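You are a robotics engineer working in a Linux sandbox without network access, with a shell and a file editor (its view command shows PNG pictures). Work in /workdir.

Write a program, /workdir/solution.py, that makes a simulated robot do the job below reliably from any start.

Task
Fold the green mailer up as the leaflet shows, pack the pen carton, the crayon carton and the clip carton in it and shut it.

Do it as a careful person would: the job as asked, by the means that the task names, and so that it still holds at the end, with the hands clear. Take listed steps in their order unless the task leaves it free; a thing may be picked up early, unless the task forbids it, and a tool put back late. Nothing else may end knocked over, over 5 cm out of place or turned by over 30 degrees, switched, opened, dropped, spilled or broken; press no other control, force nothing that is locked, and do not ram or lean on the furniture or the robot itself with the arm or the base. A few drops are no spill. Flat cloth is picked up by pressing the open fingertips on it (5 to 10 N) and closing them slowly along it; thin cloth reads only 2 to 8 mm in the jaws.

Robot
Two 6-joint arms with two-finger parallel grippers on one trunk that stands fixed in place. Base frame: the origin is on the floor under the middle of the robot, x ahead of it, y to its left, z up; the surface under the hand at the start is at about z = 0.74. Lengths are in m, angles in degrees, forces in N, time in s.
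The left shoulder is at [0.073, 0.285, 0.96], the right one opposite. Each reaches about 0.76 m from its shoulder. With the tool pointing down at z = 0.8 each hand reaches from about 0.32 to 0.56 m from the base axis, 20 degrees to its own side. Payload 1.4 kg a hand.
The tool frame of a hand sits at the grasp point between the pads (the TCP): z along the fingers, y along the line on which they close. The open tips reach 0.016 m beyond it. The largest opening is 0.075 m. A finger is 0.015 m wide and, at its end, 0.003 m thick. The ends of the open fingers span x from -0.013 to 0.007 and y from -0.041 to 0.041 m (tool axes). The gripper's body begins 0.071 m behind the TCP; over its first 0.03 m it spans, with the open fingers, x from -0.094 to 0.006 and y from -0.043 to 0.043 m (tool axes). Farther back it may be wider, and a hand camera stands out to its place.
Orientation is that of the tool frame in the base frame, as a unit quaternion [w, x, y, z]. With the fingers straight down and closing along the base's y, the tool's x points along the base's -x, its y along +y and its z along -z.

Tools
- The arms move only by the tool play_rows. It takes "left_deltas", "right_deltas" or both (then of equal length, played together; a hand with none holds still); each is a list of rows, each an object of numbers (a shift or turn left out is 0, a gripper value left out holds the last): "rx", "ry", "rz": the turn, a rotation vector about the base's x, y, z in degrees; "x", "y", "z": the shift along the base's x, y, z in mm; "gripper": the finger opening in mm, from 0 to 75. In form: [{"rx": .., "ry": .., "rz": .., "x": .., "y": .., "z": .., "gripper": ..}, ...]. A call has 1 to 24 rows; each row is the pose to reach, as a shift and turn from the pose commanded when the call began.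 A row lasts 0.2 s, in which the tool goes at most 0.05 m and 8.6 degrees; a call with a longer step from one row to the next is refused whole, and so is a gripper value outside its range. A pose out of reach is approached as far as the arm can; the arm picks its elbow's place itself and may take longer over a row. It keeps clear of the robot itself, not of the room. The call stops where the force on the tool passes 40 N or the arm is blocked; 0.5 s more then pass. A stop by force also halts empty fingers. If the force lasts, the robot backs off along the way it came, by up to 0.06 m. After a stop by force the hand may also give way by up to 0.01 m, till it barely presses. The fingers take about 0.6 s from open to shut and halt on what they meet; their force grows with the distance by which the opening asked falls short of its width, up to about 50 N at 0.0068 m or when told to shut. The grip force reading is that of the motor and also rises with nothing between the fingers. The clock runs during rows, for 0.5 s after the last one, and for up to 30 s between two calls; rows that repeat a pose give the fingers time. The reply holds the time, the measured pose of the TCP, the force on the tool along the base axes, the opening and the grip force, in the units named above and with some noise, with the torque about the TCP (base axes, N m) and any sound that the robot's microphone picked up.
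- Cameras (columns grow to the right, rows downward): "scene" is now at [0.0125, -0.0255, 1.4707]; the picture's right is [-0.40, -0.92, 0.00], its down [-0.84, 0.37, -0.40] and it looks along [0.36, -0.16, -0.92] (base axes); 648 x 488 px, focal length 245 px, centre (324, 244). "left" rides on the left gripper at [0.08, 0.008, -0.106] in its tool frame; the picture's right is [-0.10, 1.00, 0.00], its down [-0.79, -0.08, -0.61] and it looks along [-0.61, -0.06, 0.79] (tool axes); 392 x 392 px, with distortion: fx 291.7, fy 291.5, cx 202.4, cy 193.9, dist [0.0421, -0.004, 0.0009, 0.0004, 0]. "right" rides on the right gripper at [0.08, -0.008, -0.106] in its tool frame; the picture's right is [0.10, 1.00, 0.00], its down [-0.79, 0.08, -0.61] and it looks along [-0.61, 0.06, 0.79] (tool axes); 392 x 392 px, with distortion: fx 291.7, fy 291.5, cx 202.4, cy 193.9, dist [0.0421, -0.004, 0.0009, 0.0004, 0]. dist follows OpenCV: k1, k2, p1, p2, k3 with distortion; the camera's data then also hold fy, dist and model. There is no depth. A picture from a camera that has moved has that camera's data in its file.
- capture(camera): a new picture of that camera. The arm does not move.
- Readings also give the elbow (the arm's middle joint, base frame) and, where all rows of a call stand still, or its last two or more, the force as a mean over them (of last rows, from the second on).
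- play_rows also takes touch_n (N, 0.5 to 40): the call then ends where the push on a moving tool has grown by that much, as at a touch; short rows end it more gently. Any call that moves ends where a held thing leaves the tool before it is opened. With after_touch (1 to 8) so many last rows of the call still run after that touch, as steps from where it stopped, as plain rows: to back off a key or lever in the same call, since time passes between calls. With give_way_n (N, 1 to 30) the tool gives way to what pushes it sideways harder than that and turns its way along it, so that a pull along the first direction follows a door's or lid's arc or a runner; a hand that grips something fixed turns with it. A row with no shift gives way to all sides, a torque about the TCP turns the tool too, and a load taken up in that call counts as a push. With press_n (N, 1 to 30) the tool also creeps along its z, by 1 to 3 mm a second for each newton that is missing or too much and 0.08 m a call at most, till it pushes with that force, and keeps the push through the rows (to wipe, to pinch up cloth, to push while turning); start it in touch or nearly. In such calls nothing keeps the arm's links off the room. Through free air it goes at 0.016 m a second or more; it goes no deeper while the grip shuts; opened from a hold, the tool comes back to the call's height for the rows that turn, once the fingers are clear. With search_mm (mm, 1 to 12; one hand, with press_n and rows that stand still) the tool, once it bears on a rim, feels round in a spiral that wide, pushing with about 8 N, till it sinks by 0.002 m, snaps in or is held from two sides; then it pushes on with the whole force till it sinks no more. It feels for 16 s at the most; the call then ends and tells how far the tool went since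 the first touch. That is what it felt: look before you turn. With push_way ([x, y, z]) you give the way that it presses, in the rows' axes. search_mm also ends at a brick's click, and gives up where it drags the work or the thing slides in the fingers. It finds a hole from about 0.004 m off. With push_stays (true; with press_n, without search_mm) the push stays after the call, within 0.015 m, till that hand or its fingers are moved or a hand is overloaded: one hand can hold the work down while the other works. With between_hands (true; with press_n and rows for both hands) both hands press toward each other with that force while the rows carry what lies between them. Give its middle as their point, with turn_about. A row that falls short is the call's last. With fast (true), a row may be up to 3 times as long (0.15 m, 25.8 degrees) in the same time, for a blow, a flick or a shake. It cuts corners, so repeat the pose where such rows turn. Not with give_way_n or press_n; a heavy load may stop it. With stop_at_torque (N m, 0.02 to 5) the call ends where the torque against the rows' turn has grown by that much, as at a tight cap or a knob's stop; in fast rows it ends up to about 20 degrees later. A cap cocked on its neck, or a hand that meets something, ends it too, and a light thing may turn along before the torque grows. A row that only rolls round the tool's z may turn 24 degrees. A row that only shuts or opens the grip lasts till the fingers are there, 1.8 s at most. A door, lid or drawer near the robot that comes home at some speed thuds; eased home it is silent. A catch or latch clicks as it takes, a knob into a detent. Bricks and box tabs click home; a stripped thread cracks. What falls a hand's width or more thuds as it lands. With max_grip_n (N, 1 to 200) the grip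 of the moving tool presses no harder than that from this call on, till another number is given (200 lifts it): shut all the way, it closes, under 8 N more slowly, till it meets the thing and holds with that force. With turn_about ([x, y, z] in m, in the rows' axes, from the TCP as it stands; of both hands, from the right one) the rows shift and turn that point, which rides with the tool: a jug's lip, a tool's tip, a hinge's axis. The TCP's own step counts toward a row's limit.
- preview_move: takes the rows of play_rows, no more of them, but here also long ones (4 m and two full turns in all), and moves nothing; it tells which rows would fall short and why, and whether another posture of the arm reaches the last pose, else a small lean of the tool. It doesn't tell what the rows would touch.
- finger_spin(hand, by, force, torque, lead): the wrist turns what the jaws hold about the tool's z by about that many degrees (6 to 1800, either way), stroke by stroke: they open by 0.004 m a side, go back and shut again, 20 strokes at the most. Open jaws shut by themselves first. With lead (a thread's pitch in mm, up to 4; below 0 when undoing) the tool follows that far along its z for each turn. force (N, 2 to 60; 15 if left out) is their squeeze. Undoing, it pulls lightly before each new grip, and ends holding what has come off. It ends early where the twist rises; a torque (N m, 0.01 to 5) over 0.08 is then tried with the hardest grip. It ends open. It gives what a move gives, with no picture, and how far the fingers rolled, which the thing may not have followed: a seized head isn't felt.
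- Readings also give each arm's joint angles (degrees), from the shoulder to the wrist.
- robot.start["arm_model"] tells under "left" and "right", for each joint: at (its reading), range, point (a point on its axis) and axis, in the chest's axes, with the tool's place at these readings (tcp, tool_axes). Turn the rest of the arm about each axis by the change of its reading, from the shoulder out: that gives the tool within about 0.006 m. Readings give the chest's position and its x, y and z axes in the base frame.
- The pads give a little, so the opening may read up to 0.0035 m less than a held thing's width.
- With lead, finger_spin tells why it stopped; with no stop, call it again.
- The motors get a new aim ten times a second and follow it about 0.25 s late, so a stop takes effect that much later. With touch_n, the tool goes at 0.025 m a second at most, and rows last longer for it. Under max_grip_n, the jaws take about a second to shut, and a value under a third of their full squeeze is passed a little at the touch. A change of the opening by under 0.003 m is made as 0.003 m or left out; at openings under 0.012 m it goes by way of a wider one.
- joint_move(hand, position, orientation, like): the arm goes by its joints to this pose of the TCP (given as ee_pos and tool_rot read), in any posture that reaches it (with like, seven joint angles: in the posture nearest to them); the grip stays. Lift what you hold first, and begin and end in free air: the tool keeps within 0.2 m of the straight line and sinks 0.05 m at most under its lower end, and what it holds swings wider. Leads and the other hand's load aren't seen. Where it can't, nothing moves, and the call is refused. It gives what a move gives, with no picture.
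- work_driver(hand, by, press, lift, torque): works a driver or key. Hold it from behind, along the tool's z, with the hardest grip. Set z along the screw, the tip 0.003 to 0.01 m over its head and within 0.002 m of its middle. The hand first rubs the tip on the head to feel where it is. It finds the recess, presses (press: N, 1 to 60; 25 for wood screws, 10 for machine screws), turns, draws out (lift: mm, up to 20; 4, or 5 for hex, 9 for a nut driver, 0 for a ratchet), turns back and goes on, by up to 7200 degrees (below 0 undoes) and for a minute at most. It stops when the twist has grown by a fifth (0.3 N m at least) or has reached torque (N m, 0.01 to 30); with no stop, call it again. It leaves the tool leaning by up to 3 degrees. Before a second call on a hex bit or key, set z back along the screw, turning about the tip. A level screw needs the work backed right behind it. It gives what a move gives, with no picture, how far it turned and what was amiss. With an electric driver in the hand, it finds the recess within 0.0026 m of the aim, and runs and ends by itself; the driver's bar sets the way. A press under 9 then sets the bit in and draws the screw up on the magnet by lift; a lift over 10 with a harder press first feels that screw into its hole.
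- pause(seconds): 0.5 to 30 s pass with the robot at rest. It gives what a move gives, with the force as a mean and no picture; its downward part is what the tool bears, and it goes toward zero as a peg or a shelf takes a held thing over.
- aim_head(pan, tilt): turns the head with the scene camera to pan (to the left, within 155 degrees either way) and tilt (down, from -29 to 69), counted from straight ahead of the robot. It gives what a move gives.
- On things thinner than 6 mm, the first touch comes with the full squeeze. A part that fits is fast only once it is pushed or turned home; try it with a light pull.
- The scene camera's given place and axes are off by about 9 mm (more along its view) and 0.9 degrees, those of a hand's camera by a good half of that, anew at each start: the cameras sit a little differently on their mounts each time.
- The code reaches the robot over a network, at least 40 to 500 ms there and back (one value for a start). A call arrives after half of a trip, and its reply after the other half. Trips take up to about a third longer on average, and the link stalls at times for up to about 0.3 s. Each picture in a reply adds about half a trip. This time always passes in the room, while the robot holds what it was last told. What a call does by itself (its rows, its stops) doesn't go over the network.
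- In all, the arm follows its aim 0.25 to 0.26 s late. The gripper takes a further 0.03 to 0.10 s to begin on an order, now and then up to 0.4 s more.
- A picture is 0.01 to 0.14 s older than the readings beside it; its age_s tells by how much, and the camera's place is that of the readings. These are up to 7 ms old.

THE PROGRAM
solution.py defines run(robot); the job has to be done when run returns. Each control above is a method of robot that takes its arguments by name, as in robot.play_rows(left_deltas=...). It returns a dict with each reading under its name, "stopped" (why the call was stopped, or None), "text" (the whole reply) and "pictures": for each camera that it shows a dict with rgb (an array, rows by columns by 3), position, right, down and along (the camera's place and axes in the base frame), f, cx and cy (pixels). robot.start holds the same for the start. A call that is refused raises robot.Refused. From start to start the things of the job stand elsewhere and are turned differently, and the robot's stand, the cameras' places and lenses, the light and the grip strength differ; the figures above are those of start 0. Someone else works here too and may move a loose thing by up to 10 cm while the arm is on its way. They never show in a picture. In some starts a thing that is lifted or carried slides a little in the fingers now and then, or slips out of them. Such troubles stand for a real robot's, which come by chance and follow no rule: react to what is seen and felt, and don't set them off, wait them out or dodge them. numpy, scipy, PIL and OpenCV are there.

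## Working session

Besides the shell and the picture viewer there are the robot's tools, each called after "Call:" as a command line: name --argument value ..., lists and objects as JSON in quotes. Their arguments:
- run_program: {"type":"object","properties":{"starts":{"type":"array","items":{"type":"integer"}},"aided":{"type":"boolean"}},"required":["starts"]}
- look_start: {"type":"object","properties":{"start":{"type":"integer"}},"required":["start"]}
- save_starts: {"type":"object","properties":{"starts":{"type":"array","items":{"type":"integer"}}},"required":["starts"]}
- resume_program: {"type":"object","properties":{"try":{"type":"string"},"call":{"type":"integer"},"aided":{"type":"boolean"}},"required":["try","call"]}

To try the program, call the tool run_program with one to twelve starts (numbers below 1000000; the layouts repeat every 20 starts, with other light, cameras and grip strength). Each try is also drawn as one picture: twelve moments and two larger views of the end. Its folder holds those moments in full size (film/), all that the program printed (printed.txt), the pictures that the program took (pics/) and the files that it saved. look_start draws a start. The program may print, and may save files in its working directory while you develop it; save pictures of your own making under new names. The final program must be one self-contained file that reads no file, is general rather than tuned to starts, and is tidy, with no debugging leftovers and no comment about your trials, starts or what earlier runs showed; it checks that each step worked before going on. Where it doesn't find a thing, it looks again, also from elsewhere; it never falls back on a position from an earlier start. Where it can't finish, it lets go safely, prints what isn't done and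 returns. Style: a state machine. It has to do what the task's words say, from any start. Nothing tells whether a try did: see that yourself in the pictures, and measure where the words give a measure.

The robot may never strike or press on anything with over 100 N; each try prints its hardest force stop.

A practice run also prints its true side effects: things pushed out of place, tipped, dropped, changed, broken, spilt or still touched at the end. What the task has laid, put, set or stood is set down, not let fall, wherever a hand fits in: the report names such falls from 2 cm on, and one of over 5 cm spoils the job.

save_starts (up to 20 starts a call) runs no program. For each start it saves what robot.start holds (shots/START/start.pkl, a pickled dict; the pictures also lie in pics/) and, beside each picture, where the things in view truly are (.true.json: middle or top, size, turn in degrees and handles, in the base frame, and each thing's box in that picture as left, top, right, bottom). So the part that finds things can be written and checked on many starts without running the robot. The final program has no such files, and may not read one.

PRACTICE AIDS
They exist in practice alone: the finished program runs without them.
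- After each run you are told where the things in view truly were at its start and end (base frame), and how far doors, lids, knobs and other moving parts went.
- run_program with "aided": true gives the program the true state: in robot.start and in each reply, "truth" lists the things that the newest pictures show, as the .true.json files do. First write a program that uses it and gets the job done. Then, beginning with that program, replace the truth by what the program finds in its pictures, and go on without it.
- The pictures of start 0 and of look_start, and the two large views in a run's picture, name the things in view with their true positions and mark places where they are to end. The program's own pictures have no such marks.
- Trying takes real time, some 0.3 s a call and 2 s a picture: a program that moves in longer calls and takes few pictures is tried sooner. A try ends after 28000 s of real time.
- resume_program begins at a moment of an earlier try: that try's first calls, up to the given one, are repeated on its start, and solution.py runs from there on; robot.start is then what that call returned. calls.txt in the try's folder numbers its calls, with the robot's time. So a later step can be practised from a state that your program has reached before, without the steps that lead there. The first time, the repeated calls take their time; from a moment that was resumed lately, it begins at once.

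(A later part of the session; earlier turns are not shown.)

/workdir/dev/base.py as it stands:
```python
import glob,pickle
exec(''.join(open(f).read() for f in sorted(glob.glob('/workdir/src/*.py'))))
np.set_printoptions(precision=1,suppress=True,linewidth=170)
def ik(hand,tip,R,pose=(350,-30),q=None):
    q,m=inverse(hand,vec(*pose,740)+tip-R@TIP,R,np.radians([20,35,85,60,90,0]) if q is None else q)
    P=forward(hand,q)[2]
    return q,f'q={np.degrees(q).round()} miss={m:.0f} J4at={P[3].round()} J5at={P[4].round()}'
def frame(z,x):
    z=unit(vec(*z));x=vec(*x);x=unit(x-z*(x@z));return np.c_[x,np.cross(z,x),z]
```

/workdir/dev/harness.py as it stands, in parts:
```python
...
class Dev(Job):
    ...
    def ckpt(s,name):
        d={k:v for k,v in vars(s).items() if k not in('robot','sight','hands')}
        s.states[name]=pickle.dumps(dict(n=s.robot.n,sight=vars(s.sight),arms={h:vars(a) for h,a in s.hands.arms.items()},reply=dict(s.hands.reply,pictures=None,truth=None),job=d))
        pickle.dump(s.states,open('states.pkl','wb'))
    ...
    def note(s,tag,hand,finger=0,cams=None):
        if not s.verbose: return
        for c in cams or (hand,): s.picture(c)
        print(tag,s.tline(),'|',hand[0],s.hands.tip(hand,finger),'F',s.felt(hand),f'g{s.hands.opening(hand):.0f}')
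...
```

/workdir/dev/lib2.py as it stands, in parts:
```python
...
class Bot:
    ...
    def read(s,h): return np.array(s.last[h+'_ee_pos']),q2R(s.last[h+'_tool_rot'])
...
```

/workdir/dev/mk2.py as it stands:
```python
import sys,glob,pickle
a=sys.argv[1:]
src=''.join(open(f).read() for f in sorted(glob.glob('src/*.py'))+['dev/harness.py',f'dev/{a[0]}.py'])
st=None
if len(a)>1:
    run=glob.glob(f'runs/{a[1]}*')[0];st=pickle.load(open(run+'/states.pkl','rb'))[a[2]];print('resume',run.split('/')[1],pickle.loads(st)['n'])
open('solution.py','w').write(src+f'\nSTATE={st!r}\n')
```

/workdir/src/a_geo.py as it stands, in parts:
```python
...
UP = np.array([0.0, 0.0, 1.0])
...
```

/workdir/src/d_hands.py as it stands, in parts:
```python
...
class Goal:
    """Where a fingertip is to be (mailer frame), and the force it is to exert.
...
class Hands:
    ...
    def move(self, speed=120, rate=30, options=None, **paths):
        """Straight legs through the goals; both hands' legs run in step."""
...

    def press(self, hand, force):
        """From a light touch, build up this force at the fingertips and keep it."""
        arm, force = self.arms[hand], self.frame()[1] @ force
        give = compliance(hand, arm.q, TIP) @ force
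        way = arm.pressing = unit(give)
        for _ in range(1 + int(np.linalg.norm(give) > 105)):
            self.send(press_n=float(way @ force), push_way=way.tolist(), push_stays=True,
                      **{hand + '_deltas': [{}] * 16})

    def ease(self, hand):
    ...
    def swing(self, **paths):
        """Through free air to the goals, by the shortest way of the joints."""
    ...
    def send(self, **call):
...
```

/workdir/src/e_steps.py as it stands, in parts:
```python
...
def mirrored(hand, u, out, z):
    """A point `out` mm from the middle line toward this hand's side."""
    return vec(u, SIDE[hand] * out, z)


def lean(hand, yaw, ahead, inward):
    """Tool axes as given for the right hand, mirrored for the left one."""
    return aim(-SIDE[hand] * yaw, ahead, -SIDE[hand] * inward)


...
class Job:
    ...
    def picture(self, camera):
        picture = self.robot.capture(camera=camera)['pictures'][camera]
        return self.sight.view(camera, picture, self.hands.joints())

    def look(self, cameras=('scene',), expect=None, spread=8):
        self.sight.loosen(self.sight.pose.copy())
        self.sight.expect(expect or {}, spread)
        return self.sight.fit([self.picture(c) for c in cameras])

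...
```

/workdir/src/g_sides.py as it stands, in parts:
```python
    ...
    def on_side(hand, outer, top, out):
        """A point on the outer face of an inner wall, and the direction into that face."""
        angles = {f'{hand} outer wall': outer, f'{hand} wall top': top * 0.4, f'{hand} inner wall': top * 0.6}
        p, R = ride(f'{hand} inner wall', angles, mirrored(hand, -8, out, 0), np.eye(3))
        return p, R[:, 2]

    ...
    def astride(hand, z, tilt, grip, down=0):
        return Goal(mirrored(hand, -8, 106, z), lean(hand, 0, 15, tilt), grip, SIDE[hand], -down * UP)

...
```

```bash
cd /workdir; cat src/e_steps.py src/f_walls.py; cat dev/chk.py dev/show.py
```

```text
# ------------------------------------------------------------------- the job

def mirrored(hand, u, out, z):
    """A point `out` mm from the middle line toward this hand's side."""
    return vec(u, SIDE[hand] * out, z)


def lean(hand, yaw, ahead, inward):
    """Tool axes as given for the right hand, mirrored for the left one."""
    return aim(-SIDE[hand] * yaw, ahead, -SIDE[hand] * inward)


def pointing(way, camera_side):
    """Tool axes with the fingers along `way` and the camera toward `camera_side`."""
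    z = unit(vec(*way))
    x = unit(vec(*camera_side) - z * (z @ camera_side))
    return np.c_[x, np.cross(z, x), z]


def blend(x, *knots):
    """Linear interpolation between knots (x, value, ...)."""
    knots = np.array(knots, float)
    return vec(*(np.interp(x, knots[:, 0], column) for column in knots.T[1:]))


def rest_angle(bent):
    """Where a crease springs back to after it was bent this far."""
    return np.sign(bent) * 0.575 * max(abs(bent) - 12, 0)


def on_wall(hinge, angle, radius, v):
    """A point on a wall that turns about the line u = hinge, and the way it moves there.

    The angle counts from the +u direction upward.
    """
    a = np.radians(angle)
    return vec(hinge + radius * np.cos(a), v, BOARD / 2 + radius * np.sin(a)), vec(-np.sin(a), 0, np.cos(a))


class Job:
    def __init__(self, robot):
        self.robot = robot
        self.sight = Sight(robot.start)
        self.hands = Hands(robot, self.sight)

    def picture(self, camera):
        picture = self.robot.capture(camera=camera)['pictures'][camera]
        return self.sight.view(camera, picture, self.hands.joints())

    def look(self, cameras=('scene',), expect=None, spread=8):
        self.sight.loosen(self.sight.pose.copy())
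        self.sight.expect(expect or {}, spread)
        return self.sight.fit([self.picture(c) for c in cameras])

    def park(self):
        self.hands.swing(**{h: Goal(mirrored(h, -40, 260, 170), lean(h, 70, 0, 30), 75) for h in HANDS})

    def survey(self):
        self.sight.loosen((330, -40, 0))
        self.hands.reply = self.robot.aim_head(pan=0, tilt=62)
        self.hands.swing(**{h: Goal(mirrored(h, -40, 330, 200), lean(h, 70, 0, 20), 75) for h in HANDS})
        view = self.picture('scene')
        score, pose = self.sight.search(view, np.radians(np.arange(-32, 33, 4)))
        self.sight.loosen(pose)
        self.sight.fit([view])

    def calibrate(self):
        stations = [((-20, 190, 150), (0, 0, 15)), ((130, 130, 70), (0, 25, 10)), ((10, 230, 60), (0, 0, 10)),
                    ((0, 130, 120), (0, 10, 50)), ((30, 150, 90), (-70, 0, 45)), ((-60, 130, 60), (90, 10, 10)),
                    ((0, 150, 70), (80, 10, 30))]
        shots = []
        for place, tilt in stations:
            self.hands.swing(**{h: Goal(mirrored(h, *place), lean(h, *tilt), 75) for h in HANDS})
            shots.append([self.picture(h) for h in HANDS])
        for k, hand in enumerate(HANDS):
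            self.sight.fit_fingertips(hand, [views[k] for views in shots], self.hands.opening(hand))
        self.sight.fit(shots[0], (30, 25, 20, 14, 10, 7, 5, 4, 3))
        for views in shots[1:]:
            self.sight.fit(views)

    def hold(self, hand, u, out, tilt, force=20, brace=(0, 0)):
        axes, spot = lean(hand, *tilt), mirrored(hand, u, out, BOARD)
        self.hands.swing(**{hand: Goal(spot + 120 * UP, axes, 0)})
        self.hands.move(**{hand: Goal(spot + 8 * UP, axes, 0)})
        self.hands.move(**{hand: [Goal(spot, axes, 0), Goal(spot, axes, 0, force=-8 * UP)]}, speed=25)
        self.hands.press(hand, vec(*brace, -force))

    def unhold(self, hand):
        self.hands.ease(hand)
        self.lift(hand, height=120)
        self.hands.resync(hand)

    def lift(self, *hands, height=110):
        paths = {}
        for hand in hands:
            p, R = self.hands.tool(hand, planned=True)
            tip, grip = p + R @ TIP, self.hands.arms[hand].grip
            paths[hand] = [Goal(tip, R, grip), Goal(tip + 8 * UP, R, grip), Goal((*tip[:2], height), R, grip)]
        self.hands.move(**paths)

    def drag(self, pose, press=4.0, friction=0.45):
        origin, axes = self.hands.frame()
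        shift, yaw = axes.T @ (vec(*pose[:2], TABLE_Z) - origin), pose[2] - self.sight.pose[2]
        spots = {hand: mirrored(hand, -10, 95, BOARD) for hand in HANDS}
        tilt = {hand: lean(hand, 80, 5, 15) for hand in HANDS}
        self.hands.swing(**{h: Goal(spots[h] + 100 * UP, tilt[h], 0) for h in HANDS})
        self.hands.move(**{h: Goal(spots[h] + 8 * UP, tilt[h], 0) for h in HANDS})
        self.hands.move(**{h: [Goal(spots[h], tilt[h], 0), Goal(spots[h], tilt[h], 0, force=-press * UP)]
                           for h in HANDS}, speed=25)
        ends = {h: spin(UP * yaw) @ (self.hands.tip(h) * (1, 1, 0) + BOARD * UP) + shift for h in HANDS}
        for _ in range(3):
            misses = {h: (ends[h] - self.hands.tip(h)) * (1, 1, 0) for h in HANDS}
            if max(np.linalg.norm(miss) for miss in misses.values()) < 8:
                break
            self.hands.move(**{h: Goal(ends[h], spin(UP * yaw) @ tilt[h], 0,
                                       force=press * (friction * miss / max(np.linalg.norm(miss), 8) - UP))
                               for h, miss in misses.items()}, speed=80)
            friction += 0.1
        self.lift(*HANDS)
        self.sight.loosen(pose)

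    def sweep(self, hand, goal_at, start, end, step=18, most=6.0):
        """Push a flap from angle to angle, following it and pushing harder where it stalls.

        goal_at(angle, extra) is the finger's goal with `extra` newtons more than usual.
        """
        angles = np.arange(start - 30, end + 20, 1.0)
        tips = np.array([goal_at(a, 0).tip for a in angles])
        angle, extra = start, 0.0
        for _ in range(int((end - start) / step) + 7):
            aimed = min(angle + step, end + 2)
            goal = goal_at(aimed, extra)
            self.hands.move(**{hand: goal}, speed=80)
            angle = angles[np.linalg.norm(tips - self.hands.tip(hand, goal.finger), axis=1).argmin()]
            self.note(f'  a{angle:.0f}/{aimed:.0f}+{extra:.1f}', hand, goal.finger, ('scene',))
            if angle > end - 3:
                break
            extra = np.clip(extra + 0.15 * (aimed - angle - 2), -2, most)
        return angle

    def peel(self, hand, edge, inward, length, axes, grip, top=45, push=6.5, lift=2.5):
        """Lift a flat flap by the friction of a finger that is pushed against its edge."""
        edge, d = vec(*edge, 0), vec(*inward, 0)
        finger = -int(np.sign(axes[:, 1] @ d))

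        def go(*steps, **how):
            self.hands.move(**{hand: [Goal(tip, axes, grip, finger, force) for tip, force in steps]}, **how)
            return self.hands.tip(hand, finger)
        free, start = np.zeros(3), edge - 7 * d
        go((start - 3 * d + 40 * UP, free), (start + 8 * UP, free))
        edge[2] = go((start, free), (start, -2 * UP), speed=25)[2]
        self.note('landed', hand, finger)
        go(*[(edge + 2 * d, 0.4 * push * d - 2 * UP)] * 2)
        self.note('slid', hand, finger)
        edge = go(*[(edge + 2 * d, push * d - 2.5 * UP)] * 2)
        self.note('engaged', hand, finger)
        path = []
        for t in np.radians(np.arange(7.5, top + 1, 7.5)):
            out, up = -d * np.cos(t) + UP * np.sin(t), d * np.sin(t) + UP * np.cos(t)
            path.append((edge + length * d + length * out, -push * out + lift * up))
        tip = go(*path)
        self.note('peeled', hand, finger)
        return tip, finger


    # -- front and back wall

    def free_wing(self):
        """Peel the right lid wing up a little, so that a finger can get under it."""
        self.hold('left', 188, 40, (80, 25, 20), 18, (0, -2.5))
        axes = lean('right', 0, 10, 10)
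        self.hands.swing(right=Goal((190, -165, 80), axes, 60, -1))
        self.look(('scene', 'right'))
        tip, finger = self.peel('right', (194, -154.5), (0, 1), 62, axes, 60)
        self.hands.move(right=[Goal(p, axes, 60, finger) for p in (tip, (194, -162, tip[2]))], speed=80)
        self.look(('scene', 'right'), {'right lid wing': 14})

    @staticmethod
    def fork(hinge, angle, force=0.0, v=-101, grip=20):
        """The right hand's lower finger under the lid, which is raised about this hinge."""
        p, n = on_wall(hinge, angle, 172 - hinge, v)
        way = blend(angle, (0, 0.15, 0.82, -0.55), (45, 0, 0.87, -0.5))
        return Goal(p + 2 * n, pointing(way, np.cross(n, way)), grip, -1, force * n)

    def scoop(self):
        axes = self.fork(0, 0).axes
        self.hands.swing(right=Goal((178, -190, 60), axes, 36, -1))
        self.hands.move(right=Goal((178, -176, 12), axes, 36, -1))
        self.hands.move(right=Goal((178, -168, 4), axes, 36, -1), speed=25)
        self.hands.move(right=Goal((172, -103, 6), axes, 20, -1), speed=60)
        self.note('under', 'right', -1)

    def crease_front(self):
        """With the front wall held down, lift all the rest, so that the wall stays raised."""
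        self.hold('left', -95, 20, (72, 0, 25), 16)
        self.look()
        self.hands.move(right=[self.fork(-56.5, a, 1.5) for a in (10, 25, 45, 66)])
        self.note('up', 'right', -1, ('scene',))
        self.hands.move(right=[self.fork(-56.5, a) for a in (45, 25, 12)])
        self.unhold('left')
        self.look(('scene',), {'front wall': 22})

    def lift_back(self):
        self.hold('left', -25, -55, (85, 20, 22), 22)
        self.look()
        self.hands.move(right=[self.fork(56.5, a, 2 + a / 100) for a in (30, 50, 70, 90, 104)], speed=80)
        self.note('up', 'right', -1, ('scene',))
        self.hands.move(right=[self.fork(56.5, 80), self.fork(56.5, 50, grip=40), self.fork(56.5, 50, v=-190, grip=40)])
        self.look(('scene', 'right'), {'back wall': 50})

    @staticmethod
    def behind_back(angle, force=0.0, v=-62, radius=68, ahead=0.0):
        p, n = on_wall(56.5, angle, radius, v)
        way = blend(angle, (40, 0.03, 0.9, -0.4), (90, -0.25, 0.8, -0.52), (130, -0.33, 0.67, -0.67)) + (ahead, 0, 0)
        return Goal(p - 7 * n, pointing(way, np.cross(UP, way)), 0, 0, force * (n + 0.2 * vec(n[2], 0, -n[0])))

    def bend_back(self):
        start, push = self.sight.angles['back wall'], self.behind_back

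        def pushing(angle, extra=0.0):
            return push(angle, extra + blend(angle, (start, 0), (108, 2.5), (120, 6), (135, 8), (160, 9))[0])
        self.hands.swing(right=push(start, 0, -205, 85, 0.17))
        self.hands.move(right=[push(start - 14, 0, -170, 72, 0.15), push(start - 14)], speed=80)
        self.hands.move(right=[pushing(a) for a in (70, 90, 108)])
        self.sweep('right', pushing, 108, 145, step=11)
        self.hands.move(right=[push(130, 2), push(110), push(80), push(60), push(55, 0, -180, 80, 0.2)])
        self.unhold('left')
        self.park()
        self.look(('scene', 'left', 'right'), {'back wall': 70, 'lid': -25})

    def bend_front(self):
        self.hold('left', 18, 20, (72, 0, 25), 24, (-2, 0))
        self.look()
        start = self.sight.angles['front wall']
        depth = min(73 * np.sin(np.radians(start)) - 4, 16)

        def push(angle, extra=None, back=0, up=0):
            p, n = on_wall(-56.5, 180 - angle, 73, -68)
            n, out = -n, unit(p - vec(-56.5, -68, BOARD / 2))
            axes = lean('right', 90, *blend(angle, (20, 18, 18), (45, 25, 20), (90, 30, 25)))
            way = axes[:, 2] if axes[:, 2] @ n < 0 else -out
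            normal, inward = blend(angle, (start, 0, 2.5), (start + 15, 2.5, 3.5), (50, 3.6, 2.5), (70, 4, 0),
                                   (100, 4.5, -0.5), (135, 7, -1.2), (150, 9, -1.5))
            force = 0 * n if extra is None else (normal + extra) * n - inward * out
            return Goal(p - 1.5 * n + depth * way - vec(back, 0, -up), axes, blend(angle, (45, 50), (90, 34))[0], 1, force)
        self.hands.swing(right=push(start, back=10, up=50))
        self.hands.move(right=push(start, back=10), speed=60)
        self.hands.move(right=[push(start), push(start, 0)], speed=50)
        self.note('engaged', 'right', 1)
        self.hands.move(right=[push(a, 0) for a in np.linspace(start, 90, 9)[1:]])
        self.note('up', 'right', 1, ('scene', 'right'))
        self.sweep('right', push, 90, 145, step=14)
        self.hands.move(right=[push(120, -4), push(95, -4), push(70), push(65, back=25)])
        self.hands.move(right=push(65, back=25, up=70))
        self.unhold('left')
        self.park()
        self.look(('scene', 'left', 'right'), {'front wall': 72})
exec(open('/workdir/dev/base.py').read())
KO=np.load('/workdir/dev/ko.npy')
KN='tip f1 f2 corner corner rail root motor cam stalk J5m l5 J4 fore fore elbow'.split()
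def frames(hand,q):
    s=-SIDE[hand];local=vec([0,0,s],[0,1,0],[0,1,0],[0,1,0],[s,0,0],[0,0,s]);R,t=np.eye(3),vec(60,-300*s,960);F=[]
    for at,axis,angle in zip(JOINT_AT,local,q-JOINT_ZERO):
        p=R@at+t;R=R@spin(axis*angle);t=p-R@at;F.append((R,p))
    F.append((R,R@TCP_AT+t));return F
def spheres(h,q):
    F=frames(h,q);return np.array([F[int(k[0])][0]@k[1:4]+F[int(k[0])][1] for k in KO])
def cloud(w):
    P=[];T=[]
    for s in (-1,1):
        for d in np.arange(0,97,4.):
            xm=max(-7-.8*d,-73)
            for x in np.linspace(xm,7,2+int((7-xm)/6)):
                for y in (max(0,.25*(d-50)),3+.28*d*(1-.5*(7-x)/(7-xm))): P.append((x,s*(w/2+y),16-d));T.append('f%+d'%s if d>14 else 'tip%+d'%s)
    for x in np.linspace(-94,6,11):
        for y in np.linspace(-43,43,9):
            for z in (-71,-100): P.append((x,y,z));T.append('body')
    for s in (-1,1):
        for x in (-60,-30,5): P.append((x,s*(w/2+32),-108));T.append('root')
    for a in np.radians(np.arange(0,360,30)):
        for z in (-115,-135,-160): P.append((-44+33*np.cos(a),33*np.sin(a),z));T.append('motor')
    for x in (66,94):
        for y in (-22,22):
            for z in (-100,-125): P.append((x,y,z));T.append('cam')
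    for x in (20,40,60): P.append((x,0,-120));T.append('cam')
    return np.array(P),np.array(T)
from scipy.ndimage import distance_transform_edt
DM=[distance_transform_edt(PANEL_MAP!=i)/2 for i in range(len(NAMES))]
AB=lambda n:''.join(w[0] for w in n.split()) if n not in('lid','base') else n
def fake(pose):
    H=Hands.__new__(Hands);S=Sight.__new__(Sight);S.x=np.zeros(60);S.x[S.POSE]=pose[0],pose[1],np.radians(pose[2]);H.sight=S;return H
def check(tag,angles,pose=(380,-30,0),near=12,**goals):
    H=fake(pose);o,A=H.frame();sp={};out=f'{tag}:';fr=fold_frames(angles)
    for h,g in goals.items():
        try: q=H.posture(h,g)
        except Trouble as e: out+=f' [{h[0]} IK {str(e)[-36:]}]';continue
        pt=TIP+vec(0,g.finger*g.grip/2,0);p,R,P,Ax=forward(h,q);J=np.cross(Ax,p+R@pt-P)
        qc=q+J@(A@g.force)/JOINT_STIFFNESS;sp[h]=[spheres(h,q),spheres(h,qc)]
        lim=np.degrees(np.minimum(np.minimum(q,qc)-JOINT_MIN,JOINT_MAX-np.maximum(q,qc)));lim[2]=min(lim[2],np.degrees(q[2])-35)
        body=min(np.maximum(s[:,0]-163,s[:,2]-842).__sub__(KO[:,4]).min() for s in sp[h])
        C,T=cloud(g.grip);X=(p+C@R.T-o)@A;hits={}
        for i,n in enumerate(NAMES):
            L=(X-fr[n][1])@fr[n][0];c=np.clip(np.round(L[:,:2]*2+700),0,1399).astype(int)
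            d=np.hypot(DM[i][c[:,1],c[:,0]],np.maximum(np.abs(L[:,2]-1.5)-1.5,0))
            if abs(fr[n][0][2,2])>.999 and fr[n][1][2]<1: continue
            for part in set(T):
                m=d[T==part].min()
                if m<near: hits[f'{part}>{AB(n)}']=m
        low={part:X[T==part,2].min() for part in('cam','body','root','motor')};lp=min(low,key=low.get)
        out+=f' [{h[0]}'+(f' J{lim.argmin()+1}lim{lim.min():.0f}' if lim.min()<12 else '')+(f' robot{body:.0f}' if body<40 else '')+(f' {lp}z{low[lp]:.0f}' if low[lp]<35 else '')+''.join(f' {k}:{v:.0f}' for k,v in sorted(hits.items()))+']'
    if len(sp)==2:
        gs=[(np.linalg.norm(a[:,None]-b,axis=-1)-KO[:,4][:,None]-KO[:,4]).min() for a in sp['left'] for b in sp['right']]
        out+=f' gap {gs[0]:.0f}/{min(gs):.0f}'
        a,b=sp['left'][np.argmin(gs)//2],sp['right'][np.argmin(gs)%2];k=(np.linalg.norm(a[:,None]-b,axis=-1)-KO[:,4][:,None]-KO[:,4]).argmin();out+=f' ({KN[k//len(KO)]}-{KN[k%len(KO)]})'
    print(out)
import sys,glob,json
from PIL import Image,ImageDraw
# show.py [run] [first] [last] : contact sheet of a run's pictures, scene cropped about the mailer
runs=sorted(glob.glob('runs/*'),key=lambda s:int(s.split('/')[1].split('_')[0]))
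a=sys.argv[1:]
run=runs[-1] if not a or a[0]=='-' else glob.glob(f'runs/{a[0]}_*')[0]
fs=[f for f in sorted(glob.glob(run+'/pics/*.png')) if '/000_' not in f]
if len(a)>1: fs=eval('fs['+a[1]+']') if ':' in a[1] else [fs[int(i)] for i in a[1].split(',')]
import numpy as np
S=int(a[2]) if len(a)>2 else 440
cols=min(len(fs),max(1,1800//S));ims=[]
for f in fs:
    im=Image.open(f).convert('RGB')
    if im.width==im.height: im=im.rotate(180)
    else:
        c=json.load(open(f.replace('.png','.json')));X=np.array([0.37,0,0.8])-c['position'];z=X@c['along']
        u=c['cx']+c['f']*(X@c['right'])/z;v=c['cy']+c['f']*(X@c['down'])/z;r=c['f']*0.36
        im=im.crop((int(u-r),int(v-r),int(u+r),int(v+r)))
    im=im.resize((S,S),Image.LANCZOS);ImageDraw.Draw(im).text((3,3),f.split('/')[-1],fill=(255,0,0));ims.append(im)
W=Image.new('RGB',(cols*S,((len(ims)+cols-1)//cols)*S))
for j,im in enumerate(ims): W.paste(im,((j%cols)*S,(j//cols)*S))
W.save('v/a.png');print(run,len(fs))
```

```bash
cd /workdir; python dev/show.py 047 : 440; ls runs/047_start8/pics
```

```text
runs/047_start8 9
272_right.json
272_right.png
275_scene.json
275_scene.png
280_scene.json
280_scene.png
291_scene.json
291_scene.png
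296_scene.json
296_scene.png
297_left.json
297_left.png
299_scene.json
299_scene.png
301_scene.json
301_scene.png
303_scene.json
303_scene.png
```

View /workdir/runs/047_start8/film.png

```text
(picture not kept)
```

View /workdir/v/a.png

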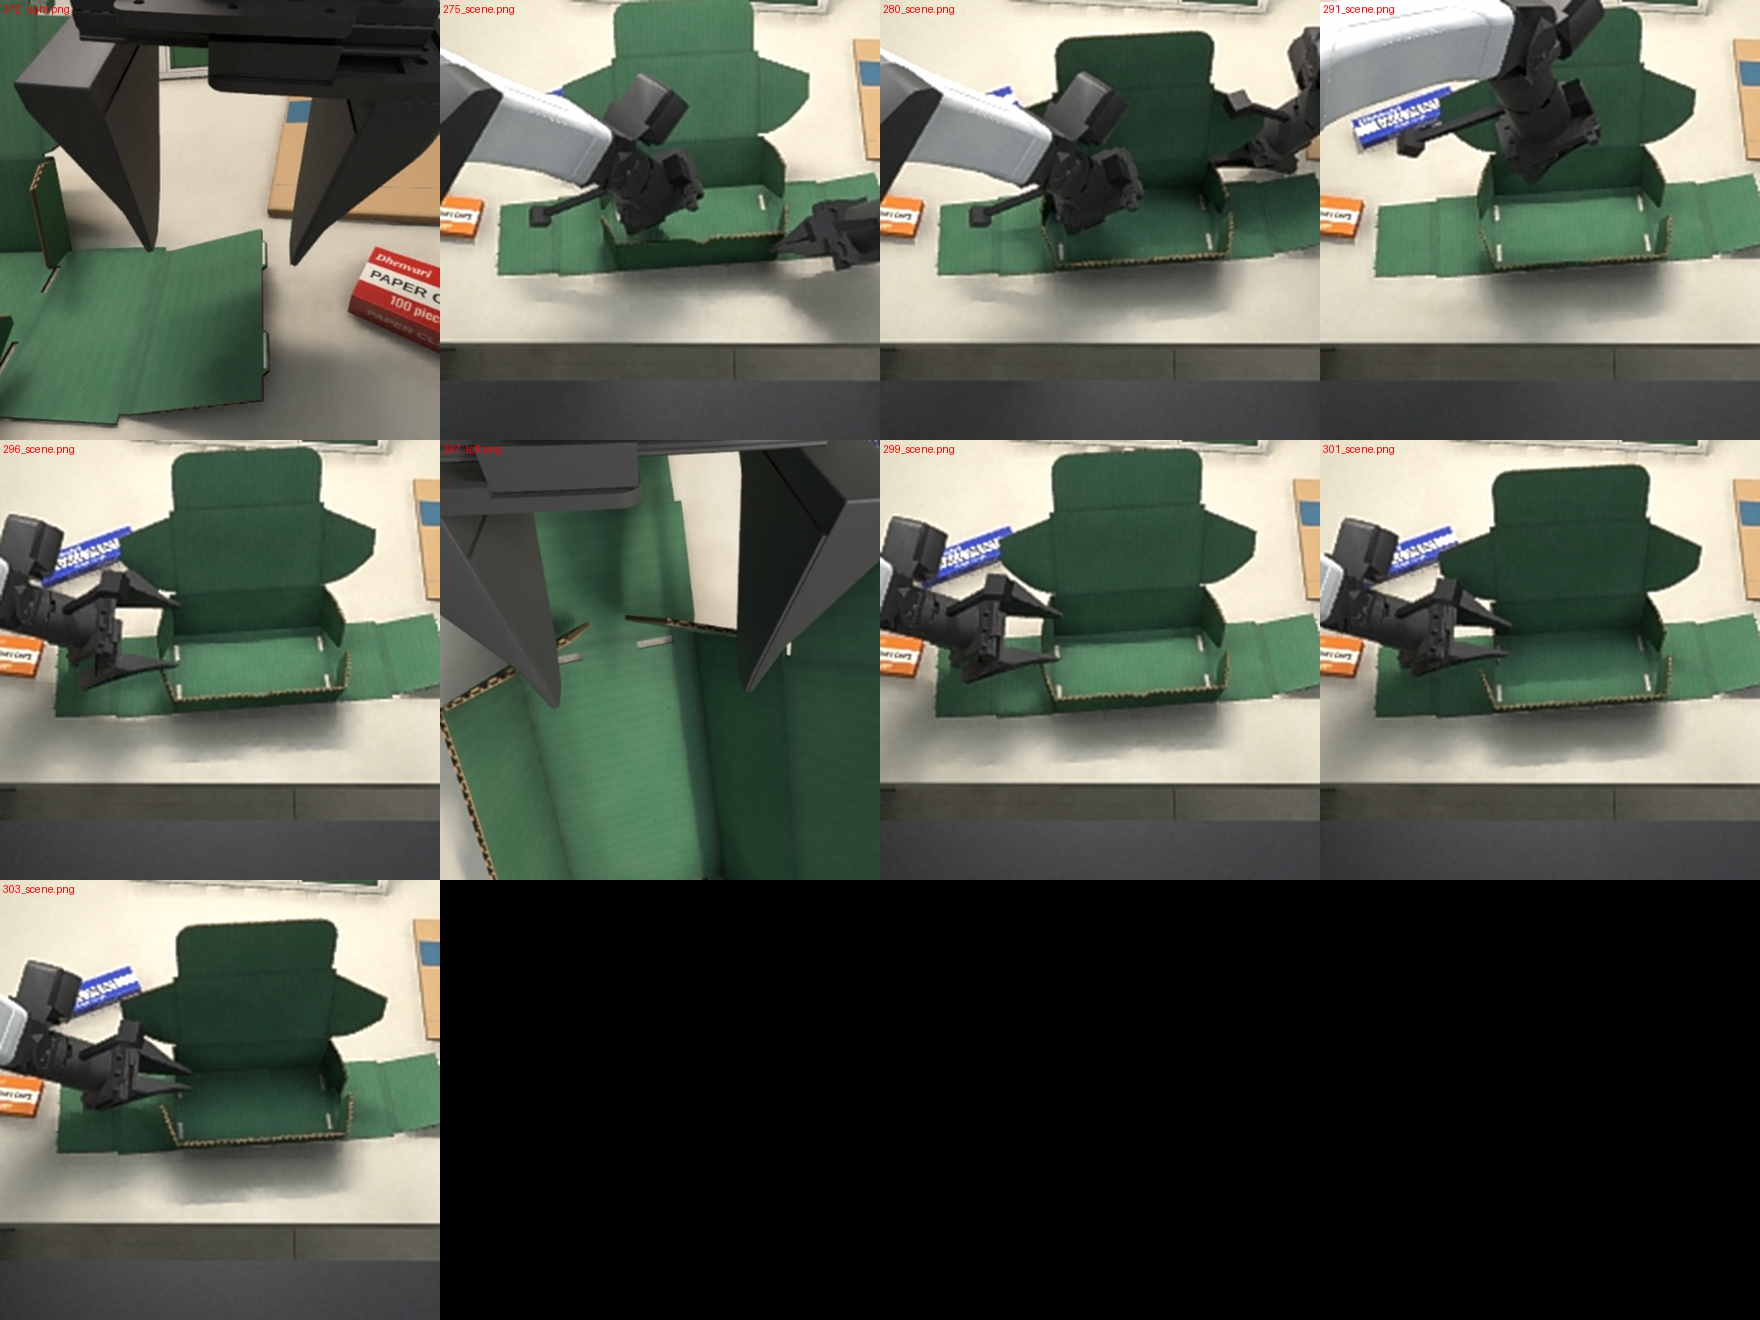

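```bash
cd /workdir; cat src/c_sight.py
```

```text
# -------------------------------------------------------------------- seeing

class View:
    """One picture, with the pose of its camera as last estimated."""

    def __init__(self, name, picture, joints):
        self.name, self.joints = name, joints
        self.rgb = cv2.GaussianBlur(np.asarray(picture['rgb'], np.float32), (0, 0), 0.6)
        self.focal = vec(picture['f'], picture.get('fy', picture['f']))
        self.centre = vec(picture['cx'], picture['cy'])
        self.k1, self.k2 = picture['dist'][:2] if 'dist' in picture else (0, 0)
        axes = np.c_[picture['right'], picture['down'], picture['along']]
        self.given = Rotation.from_matrix(axes).as_matrix(), 1000 * vec(*picture['position'])
        self.R, self.eye = self.given
        self.slack = np.zeros(6)
        r, g, b = self.rgb.transpose(2, 0, 1)
        self.light = (r + g + b) / 3
        self.green = (g - (2 * r + b) / 3) / (r + g + b + 20)

    def project(self, points):
        local = (points - self.eye) @ self.R
        xy = local[..., :2] / np.maximum(local[..., 2:], 1)
        r2 = np.minimum((xy ** 2).sum(-1, keepdims=True), 3)
        return xy * (1 + self.k1 * r2 + self.k2 * r2 ** 2) * self.focal + self.centre

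    def rays(self, pixels):
        bent = xy = (pixels - self.centre) / self.focal
        for _ in range(3):
            r2 = np.minimum((xy ** 2).sum(-1, keepdims=True), 3)
            xy = bent / (1 + self.k1 * r2 + self.k2 * r2 ** 2)
        return np.concatenate([xy, np.ones_like(xy[..., :1])], -1) @ self.R.T

    def inside(self, pixels, margin=0):
        size = vec(*self.light.shape[::-1])
        return ((pixels > margin) & (pixels < size - 1 - margin)).all(-1)

    @staticmethod
    def sample(image, pixels):
        return map_coordinates(image, [pixels[..., 1], pixels[..., 0]], order=1, mode='nearest')


class Sight:
    """Joint estimate of the cameras' and arms' errors and of the mailer's state.

    The mailer's outline is matched to the pictures. That calibrates the robot
    while the blank lies flat, and afterwards tracks its pose and its creases.
    """
    SCENE, POSE, FOLDS = slice(0, 6), slice(30, 33), slice(33, 33 + len(HINGES))
    JOINTS = {'left': slice(6, 12), 'right': slice(18, 24)}
    MOUNT = {'left': slice(12, 18), 'right': slice(24, 30)}
    SLACK = np.r_[[1.5] * 3, np.radians([0.4] * 3)]
    GREEN = 0.045

    def __init__(self, start):
        arm = np.r_[np.radians([1.2, 3, 3, 3.5, 2, 2.5]), [5] * 3, np.radians([0.5] * 3)]
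        spread = np.r_[[8] * 3, np.radians([0.7] * 3), arm, arm, 1, 1, 0.01, [0.05] * len(HINGES)]
        self.x, self.cov = np.zeros(len(spread)), np.diag(spread ** 2)
        self.mount = {}
        for hand in HANDS:
            R_cam, eye = View(hand, start['pictures'][hand], None).given
            p, R = read_pose(start, hand)
            self.mount[hand] = R.T @ R_cam, R.T @ (eye - p)

    @property
    def pose(self):
        return self.x[self.POSE]

    @property
    def angles(self):
        return dict(zip(HINGES, self.x[self.FOLDS]))

    def shape(self):
        return Shape(self.pose, self.angles)

    def offsets(self, hand):
        return self.x[self.JOINTS[hand]]

    def reset(self, index, value, spread):
        self.x[index] = value
        self.cov[index, :] = self.cov[:, index] = 0
        self.cov[index, index] = spread ** 2

    def expect(self, angles, spread):
        for name, angle in angles.items():
            self.reset(self.FOLDS.start + HINGES.index(name), angle, spread)

    def loosen(self, pose):
        for i, spread in enumerate((15, 15, 0.1)):
            self.reset(self.POSE.start + i, pose[i], spread)

    def view(self, name, picture, joints):
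        """A View, with the joint angles that belong to a hand camera's given pose."""
        view = View(name, picture, dict(joints))
        if name in HANDS:
            R = view.given[0] @ self.mount[name][0].T
            view.joints[name] = inverse(name, view.given[1] - R @ self.mount[name][1], R, joints[name])[0]
        self.place(view)
        return view

    def place(self, view):
        """Set the view's camera pose; return its twists by state and by slack."""
        twists = np.zeros((len(self.x), 6))
        if view.name == 'scene':
            e = self.x[self.SCENE]
            view.R, view.eye = spin(e[3:]) @ view.given[0], view.given[1] + e[:3]
            twists[self.SCENE] = np.vstack([twist_along(np.eye(3)), twist_about(np.eye(3), view.eye)])
            return twists, np.zeros((6, 6))
        hand, e = view.name, self.x[self.MOUNT[view.name]]
        p, R, points, axes = forward(hand, view.joints[hand] + self.offsets(hand))
        p, R = p + view.slack[:3], spin(view.slack[3:]) @ R
        view.R, view.eye = R @ spin(e[3:]) @ self.mount[hand][0], p + R @ (self.mount[hand][1] + e[:3])
        view.tool = p, R
        twists[self.JOINTS[hand]] = twist_about(axes, points)
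        twists[self.MOUNT[hand]] = np.vstack([twist_along(R.T), twist_about(R.T, view.eye)])
        return twists, np.vstack([twist_along(np.eye(3)), twist_about(np.eye(3), p)])

    def hidden(self, view):
        """Mask of the pixels in which the arms may stand."""
        mask = np.zeros(view.light.shape, np.uint8)
        for hand in HANDS:
            if hand == view.name:
                continue
            p, R, joints, _ = forward(hand, view.joints[hand] + self.offsets(hand))
            links = [(joints[1], joints[2], 55), (joints[2], joints[3], 50), (joints[3], joints[4], 45),
                     (joints[4], p + R @ vec(-44, 0, -85), 52), (p + R @ vec(-30, 0, -60), p, 22),
                     (p + R @ vec(0, 0, -100), p + R @ vec(80, 0, -106), 18)]
            for a, b, radius in links:
                for point in np.linspace(a, b, 14):
                    depth = (point - view.eye) @ view.R[:, 2]
                    if depth > 60:
                        at = np.clip(view.project(point), -2000, 2000).astype(int)
                        cv2.circle(mask, tuple(at.tolist()), int(view.focal[0] * radius / depth), 1, -1)
        return mask

    # -- matching the outline

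    def match(self, view, shape, reach):
        """Look for the outline within `reach` mm of where the shape puts it.

        Gives, per edge point found: its panel, the miss in px, and the miss's
        gradient by a twist of that point.
        """
        points, out, normal = shape.edges()
        pixels = view.project(points)
        depth = (points - view.eye) @ view.R[:, 2]
        tangent = unit(view.project(points + np.cross(normal, out)) - pixels)
        across = tangent @ vec([0, 1], [-1, 0])
        slope = np.stack([((view.project(points + e) - pixels) * across).sum(1) for e in np.eye(3)], 1)
        sign = np.sign((slope * out).sum(1))[:, None]
        across, slope = across * sign, slope * sign
        lean = (slope * normal).sum(1)
        points = points + normal * np.sign(lean)[:, None] * BOARD / 2
        pixels, rim = view.project(points), np.abs(lean) * BOARD
        keep = np.flatnonzero(view.inside(pixels, 4) & (depth > 60))
        keep = keep[view.mask[pixels[keep, 1].astype(int), pixels[keep, 0].astype(int)] == 0]
        for px in (1.5, 4):
            keep = keep[shape.hit(view.eye, view.rays(pixels[keep] + px * across[keep]))[0] < 0]
        keep = keep[shape.hit(view.eye, view.rays(pixels[keep] - (rim[keep, None] + 2) * across[keep]))[0] >= 0]
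        if not len(keep):
            return np.zeros(0, int), np.zeros(0), np.zeros((0, 6)), 0
        limit = np.clip(reach * view.focal[0] / depth[keep], 2, 40)
        steps = np.arange(-np.ceil(limit.max()) - 1, limit.max() + 1.5, 0.5)
        line = pixels[keep, None] + steps[None, :, None] * across[keep, None]

        def along(image, shift):
            return view.sample(image, line + np.reshape(shift, (-1, 1, 1)) * across[keep, None])
        rise = along(view.light, 0.6) - along(view.light, -0.6)
        plausible = ((along(view.green, -2 - rim[keep]) > self.GREEN) & (along(view.green, 2) < self.GREEN)
                     & (np.abs(steps) <= limit[:, None]) & view.inside(line, 3))
        best = np.clip(np.argmax(rise * plausible, 1), 1, len(steps) - 2)
        rows = np.arange(len(keep))
        a, b, c = (rise[rows, best + k] for k in (-1, 0, 1))
        found = plausible[rows, best] & (b > 5) & (b >= a) & (b >= c)
        miss = steps[best] + 0.25 * (a - c) / np.minimum(a - 2 * b + c, -1e-6)
        wrench = np.hstack([slope, np.cross(points, slope)])[keep]
        return EDGE_PANEL[keep][found], miss[found], wrench[found], len(keep)

    def fit(self, views, reaches=(14, 10, 7, 5, 4, 3, 3)):
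        """Update the estimate from these views; gives the share of outline that fits."""
        n, prior = len(self.x), self.x.copy()
        weight = np.zeros((n + 6 * len(views),) * 2)
        weight[:n, :n] = np.linalg.inv(self.cov)
        weight[n:, n:] = np.diag(np.tile(self.SLACK, len(views)) ** -2)
        for view in views:
            self.place(view)
            view.mask = self.hidden(view)
        for reach in reaches:
            shape = self.shape()
            pose_twists, fold_twists = shape.twists()
            H = weight.copy()
            g = weight @ np.r_[prior - self.x, -np.ravel([v.slack for v in views])]
            fitting = sought = 0
            for k, view in enumerate(views):
                twists, slack_twists = self.place(view)
                panel, miss, wrench, count = self.match(view, shape, reach)
                J = np.zeros((len(miss), len(H)))
                J[:, :n] = -wrench @ twists.T
                J[:, n + 6 * k:n + 6 * k + 6] = -wrench @ slack_twists.T
                J[:, self.POSE] = wrench @ pose_twists.T
                J[:, self.FOLDS] = wrench @ fold_twists.T * CARRIERS[panel]
                scale = np.maximum(np.linalg.norm(wrench[:, :3], axis=1) * reach / 4, 0.4)
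                w = 1 / (1 + (miss / scale) ** 2) / (2 * scale) ** 2
                H += J.T @ (J * w[:, None])
                g += J.T @ (w * miss)
                view.fitting = fitting_here = int((np.abs(miss) < 2 * scale).sum())
                view.sought = count
                fitting, sought = fitting + fitting_here, sought + count
            step = np.linalg.solve(H, g)
            self.x += step[:n]
            for k, view in enumerate(views):
                view.slack += step[n + 6 * k:n + 6 * k + 6]
        self.cov = np.linalg.inv(H)[:n, :n]
        for view in views:
            self.place(view)
        return fitting / max(sought, 30)

    def search(self, view, yaws, cell=4.0):
        """Coarse pose of the mailer, by laying its outline over the table's green."""
        xs, ys = np.meshgrid(np.arange(-100, 1000, cell), np.arange(-700, 700, cell), indexing='ij')
        grid = np.stack([xs, ys, np.full_like(xs, TABLE_Z)], -1)
        pixels = view.project(grid)
        light, green = view.sample(view.light, pixels), view.sample(view.green, pixels) > self.GREEN
        seen = view.inside(pixels) & (view.sample(self.hidden(view), pixels) == 0)
        bare = ~green & (light > 0.6 * np.percentile(light[seen], 85))
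        evidence = np.float32(seen * (green * 1.0 - bare))
        rays, pad, best = grid.reshape(-1, 3) - view.eye, 60, (-np.inf, None)
        for yaw in yaws:
            cover = Shape((*self.pose[:2], yaw), self.angles).hit(view.eye, rays)[0] >= 0
            score = cv2.matchTemplate(np.pad(evidence, pad), np.float32(cover.reshape(xs.shape)), cv2.TM_CCORR)
            shift = (vec(*np.unravel_index(score.argmax(), score.shape)) - pad) * cell
            best = max(best, (score.max() / cover.sum(), vec(*self.pose[:2] + shift, yaw)), key=lambda b: b[0])
        return best

    def fit_fingertips(self, hand, views, opening):
        """Correct a hand camera's mount by where its own fingertips show."""
        view = views[0]
        image = np.median([v.rgb[..., 1] for v in views], 0)
        self.place(view)
        tips = np.array([view.tool[0] + view.tool[1] @ vec(5, s * (opening / 2 + 1.5), 16) for s in (-1, 1)])
        seen = [find_fingertip(image, guess) for guess in view.project(tips)]
        if any(pixel is None for pixel in seen):
            return False
        prior, part = self.x.copy(), self.MOUNT[hand]
        for _ in range(3):
            twists = self.place(view)[0][part]
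            J = np.zeros((4, len(self.x)))
            for i, tw in enumerate(twists):
                moved = tips - 1e-3 * (tw[:3] + np.cross(tw[3:], tips))
                J[:, part.start + i] = (view.project(moved) - view.project(tips)).ravel() / 1e-3
            miss = (seen - view.project(tips)).ravel() + J @ (self.x - prior)
            gain = self.cov @ J.T @ np.linalg.inv(J @ self.cov @ J.T + 0.6 ** 2 * np.eye(4))
            self.x = prior + gain @ miss
        self.cov -= gain @ J @ self.cov
        return True


def find_fingertip(image, guess, half=34):
    """The upper end of the dark finger near a guessed pixel, or None."""
    x0, y0 = np.round(guess).astype(int) - half
    window = cv2.resize(np.float32(image[y0:y0 + 2 * half + 12, x0:x0 + 2 * half]), None, fx=4, fy=4)
    ground, finger = np.median(window[:half * 2]), np.percentile(window, 4)
    _, labels, stats, _ = cv2.connectedComponentsWithStats(np.uint8(window < (ground + finger) / 2))
    rooted = [i for i in np.unique(labels[-1]) if i and stats[i, cv2.CC_STAT_TOP] > 0]
    if not rooted or ground - finger < 15:
        return None
    rows, cols = np.nonzero(labels == max(rooted, key=lambda i: stats[i, cv2.CC_STAT_AREA]))
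    top = rows < rows.min() + 8
    return vec(x0, y0) + (vec(cols[top].mean(), rows.min()) + 0.5) / 4 - 0.5
```

```bash
cd /workdir; python - <<'E'
import re
s=open('src/d_hands.py').read()
s=s.replace('''    def press(self, hand, force):
        """From a light touch, build up this force at the fingertips and keep it."""
''','''    def press(self, hand, force, grips=()):
        """From a light touch, build up this force at the fingertips and keep it, then go through the grips."""
''')
s=s.replace('''        for _ in range(1 + int(np.linalg.norm(give) > 105)):
            self.send(press_n=float(way @ force), push_way=way.tolist(), push_stays=True,
                      **{hand + '_deltas': [{}] * 16})
''','''        calls = [[{'gripper': float(grip)} for grip in grips]] if len(grips) else \\
            [[{}] * 16] * (1 + int(np.linalg.norm(give) > 105))
        for rows in calls:
            self.send(press_n=float(way @ force), push_way=way.tolist(), push_stays=True, **{hand + '_deltas': rows})
        arm.grip = grips[-1] if len(grips) else arm.grip
''')
open('src/d_hands.py','w').write(s)
E
cat > dev/z9.py <<'E'
def job(j):
    H=j.hands;axes=lean('left',-80,0,50)
    def on(out,z,grip,down,u=0): return Goal(mirrored('left',u,out,z),axes,grip,0,-down*UP)
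    H.swing(left=on(92,120,75,0));j.look(('scene','left'))
    H.move(left=on(88,82,75,0));j.note('over','left',0,('left',))
    H.move(left=[on(88,72,75,0),on(88,71,75,6)],speed=25);j.note('on','left',0,('scene',))
    H.press('left',-18*UP);j.note('pressed','left',0,('scene','left'))
    hand='right';finger=1
    def push(outer, top, tilt, grip, force):
        p, n = j.on_side(hand, outer, top, 229)
        return Goal(p - 3 * n * (outer < 80), lean(hand, 0, 15, tilt), grip, finger, force * n)
    under = [Goal(mirrored(hand, -8, w, z), lean(hand, 0, 15, 45), 0) for w, z in ((280, 60), (262, 15), (232, 14))]
    H.move(right=under)
    H.move(right=[push(*s) for s in ((3, 48, 45, 0, 1), (12, 66, 45, 25, 1.5), (32, 72, 45, 60, 1.5), (52, 74, 45, 75, 1.5),(72, 78, 42, 72, 2))],speed=80)
    j.note('half','right',1,('scene',));j.ckpt('half')
    for a,b in ((75,55),(55,40),(40,28)):
        H.press('left',-18*UP,np.linspace(a,b,7)[1:]);j.note(f'draw{b}','left',0,('scene',))
    j.picture('left');j.ckpt('drawn')
    H.move(right=[push(90, 92, 30, 62, 2),j.astride(hand,45,14,52)],speed=80);j.note('astride','right',0,('scene',));j.ckpt('astride')
    for z,t,g in ((38,7,42),(32,0,26),(30,0,14),(30,0,0)):
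        H.move(right=[j.astride(hand,z,t,g)]*2,speed=40);j.note(f'pinch{g}','right',0,('scene',))
    j.picture('left');j.picture('right');j.ckpt('pinched')
E
python dev/mk2.py z9 047 nudged
```

```text
resume 047_start8 249
```

Call:
resume_program --try "047_start8" --call 249 --aided true

```text
start 8: the program ran to its end; ended at 412 s after 33 calls; force stops 0; side effects: pen mailer left back ear is still touched; pen mailer right dust is still touched; picture: runs/048_start8/film.png
truly, at the start (base frame, m): green mailer middle [0.373, -0.047, 0.741], turned -86.0 degrees; pen carton middle [0.566, 0.187, 0.748], turned -64.0 degrees; green mailer inside top [0.377, -0.047, 0.743], turned -86.0 degrees; crayon carton middle [0.404, 0.281, 0.748], turned -97.0 degrees; clip carton middle [0.422, -0.38, 0.749], turned -116.0 degrees; green mailer right front ear middle [0.291, -0.179, 0.741], turned to -0.0 degrees (shut 90.0, open 0.0); green mailer front wall middle [0.28, -0.054, 0.741], turned to 0.0 degrees (shut 90.0, open 0.0); green mailer right outer wall middle [0.383, -0.187, 0.741], turned to -0.0 degrees (shut 90.0, open 0.0); green mailer right wall top middle [0.386, -0.226, 0.741], turned to 0.0 degrees (shut 90.0, open 0.0); green mailer right inner wall middle [0.389, -0.265, 0.741], turned to 0.0 degrees (shut 90.0, open 0.0); green mailer right back ear middle [0.473, -0.165, 0.741], turned to 0.0 degrees (shut 90.0, open 0.0); green mailer back wall middle [0.466, -0.04, 0.741], turned to -0.0 degrees (shut 90.0, open 0.0); green mailer left front ear middle [0.272, 0.071, 0.741], turned to -0.0 degrees (shut 90.0, open 0.0); green mailer left outer wall middle [0.363, 0.093, 0.741], turned to -0.0 degrees (shut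 90.0, open 0.0); green mailer right lid wing middle [0.565, -0.152, 0.741], turned to 0.0 degrees (shut 90.0, open 0.0); green mailer left back ear middle [0.455, 0.085, 0.741], turned to 0.0 degrees (shut 90.0, open 0.0)
truly, at the end (base frame, m): green mailer middle [0.385, -0.053, 0.742], turned -78.0 degrees; pen carton middle [0.566, 0.187, 0.748], turned -64.0 degrees; green mailer inside top [0.389, -0.052, 0.744], turned -78.0 degrees; crayon carton middle [0.404, 0.281, 0.748], turned -97.0 degrees; clip carton middle [0.422, -0.38, 0.749], turned -116.0 degrees; green mailer right front ear middle [0.362, -0.166, 0.784], turned to 74.6 degrees (shut 90.0, open 0.0); green mailer left back ear middle [0.419, 0.08, 0.778], turned to 21.1 degrees (shut 90.0, open 0.0); green mailer right back ear middle [0.451, -0.15, 0.782], turned to 70.7 degrees (shut 90.0, open 0.0); green mailer right outer wall middle [0.413, -0.19, 0.742], turned to 0.1 degrees (shut 90.0, open 0.0); green mailer left lid wing middle [0.465, 0.085, 0.858], turned to 0.2 degrees (shut 90.0, open 0.0); green mailer right wall top middle [0.421, -0.229, 0.743], turned to 7.3 degrees (shut 90.0, open 0.0); green mailer left outer wall middle [0.358, 0.085, 0.743], turned to 0.7 degrees (shut 90.0, open 0.0); green mailer right inner wall middle [0.425, -0.243, 0.777], turned to 64.7 degrees (shut 90.0, open 0.0); green mailer left front ear middle [0.319, 0.044, 0.784], turned to 71.1 degrees (shut 90.0, open 0.0); green mailer left wall top middle [0.35, 0.124, 0.743], turned to -0.0 degrees (shut 90.0, open 0.0); green mailer front wall middle [0.318, -0.066, 0.777], turned to 69.0 degrees (shut 90.0, open 0.0)
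truly, parts that move: green mailer right front ear turns from 90 (shut) to 0 (open) degrees: -0 at the start, -0 to 74.8 on the way, 74.6 at the end; green mailer front wall turns from 90 (shut) to 0 (open) degrees: 0 at the start, 0 to 92.5 on the way, 69 at the end; green mailer right outer wall turns from 90 (shut) to 0 (open) degrees: -0 at the start, -0.3 to 5.5 on the way, 0.1 at the end; green mailer right wall top turns from 90 (shut) to 0 (open) degrees: 0 at the start, 0 to 19.6 on the way, 7.3 at the end; green mailer right inner wall turns from 90 (shut) to 0 (open) degrees: 0 at the start, 0 to 113.3 on the way, 64.7 at the end; green mailer right back ear turns from 90 (shut) to 0 (open) degrees: 0 at the start, 0 to 70.8 on the way, 70.7 at the end; green mailer back wall turns from 90 (shut) to 0 (open) degrees: -0 at the start, -0 to 92.5 on the way, 62.3 at the end; green mailer left front ear turns from 90 (shut) to 0 (open) degrees: -0 at the start, -0 to 74.7 on the way, 71.1 at the end
  look bw=75 fw=72 lbe=70 lfe=71 lid=-14 riw=15 rwt=4 @391,-45,5 | est [382.8 -32.8   6.7] 0.64 rfe~75 rbe~73 rlw~21
over bw=75 fw=72 lbe=70 lfe=72 lid=-14 riw=15 rwt=4 @391,-45,5 | l [-0.9 88.6 81.4] F [ 0.7 -2.3 -1. ] g75
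on bw=75 fw=76 lbe=70 lfe=75 lid=-14 riw=15 rwt=4 @391,-45,5 | l [ 4.8 87.7 76.8] F [-0.2 -2.3 -6.7] g75
pressed bw=71 fw=92 lbe=70 lfe=72 lid=-14 riw=15 rwt=4 @374,-47,5 | l [ 5.1 91.  66.8] F [ -4.5  -6.3 -18. ] g75
half lbe=70 lfe=73 low=3 rbe=71 rfe=75 riw=113 rlw=20 row=3 rwt=20 @375,-46,6 tilt3 | r [ -9.  -94.1  94.6] F [-0.1  2.4 -0.2] g72
draw55 bw=62 lbe=60 lfe=71 rbe=71 rfe=75 riw=107 row=5 rwt=18 @375,-46,5 | l [22.  92.9 56.9] F [ -8.7  -5.4 -23.7] g56
draw40 lbe=51 lfe=71 rbe=71 rfe=75 riw=108 rlw=20 row=5 rwt=18 @375,-47,5 | l [19.  94.4 60.6] F [ -8.9  -8.2 -27.3] g43
draw28 lbe=34 lfe=71 rbe=71 rfe=75 riw=109 rlw=20 row=6 rwt=18 @374,-47,5 | l [17.9 96.7 64.2] F [ -8.5 -11.5 -28.9] g31
astride lbe=31 lfe=71 rbe=71 rfe=75 riw=65 rlw=35 rwt=7 @378,-49,7 | r [ -8.9 -91.3  48.6] F [ 0.1  2.1 -2.8] g53
pinch42 fw=71 lbe=27 lfe=71 rbe=71 rfe=75 riw=65 rwt=7 @383,-51,10 | r [ -5.8 -96.9  41.6] F [-0.4  1.8 -1.3] g42
pinch26 fw=69 lbe=23 lfe=71 rbe=71 rfe=75 riw=65 rwt=7 @386,-52,12 | r [  -1.6 -100.3   39.5] F [-0.6  1.6 -2.2] g33
pinch14 fw=69 lbe=22 lfe=71 rbe=71 rfe=75 riw=65 rwt=7 @386,-53,12 tilt1 | r [   0.9 -104.    38.2] F [-0.1  1.6 -5.8] g33
pinch0 fw=69 lbe=21 lfe=71 rbe=71 rfe=75 riw=65 rwt=7 @386,-53,12 tilt1 | r [   2.7 -106.2   37.5] F [-0.6  1.3 -3. ] g33
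```

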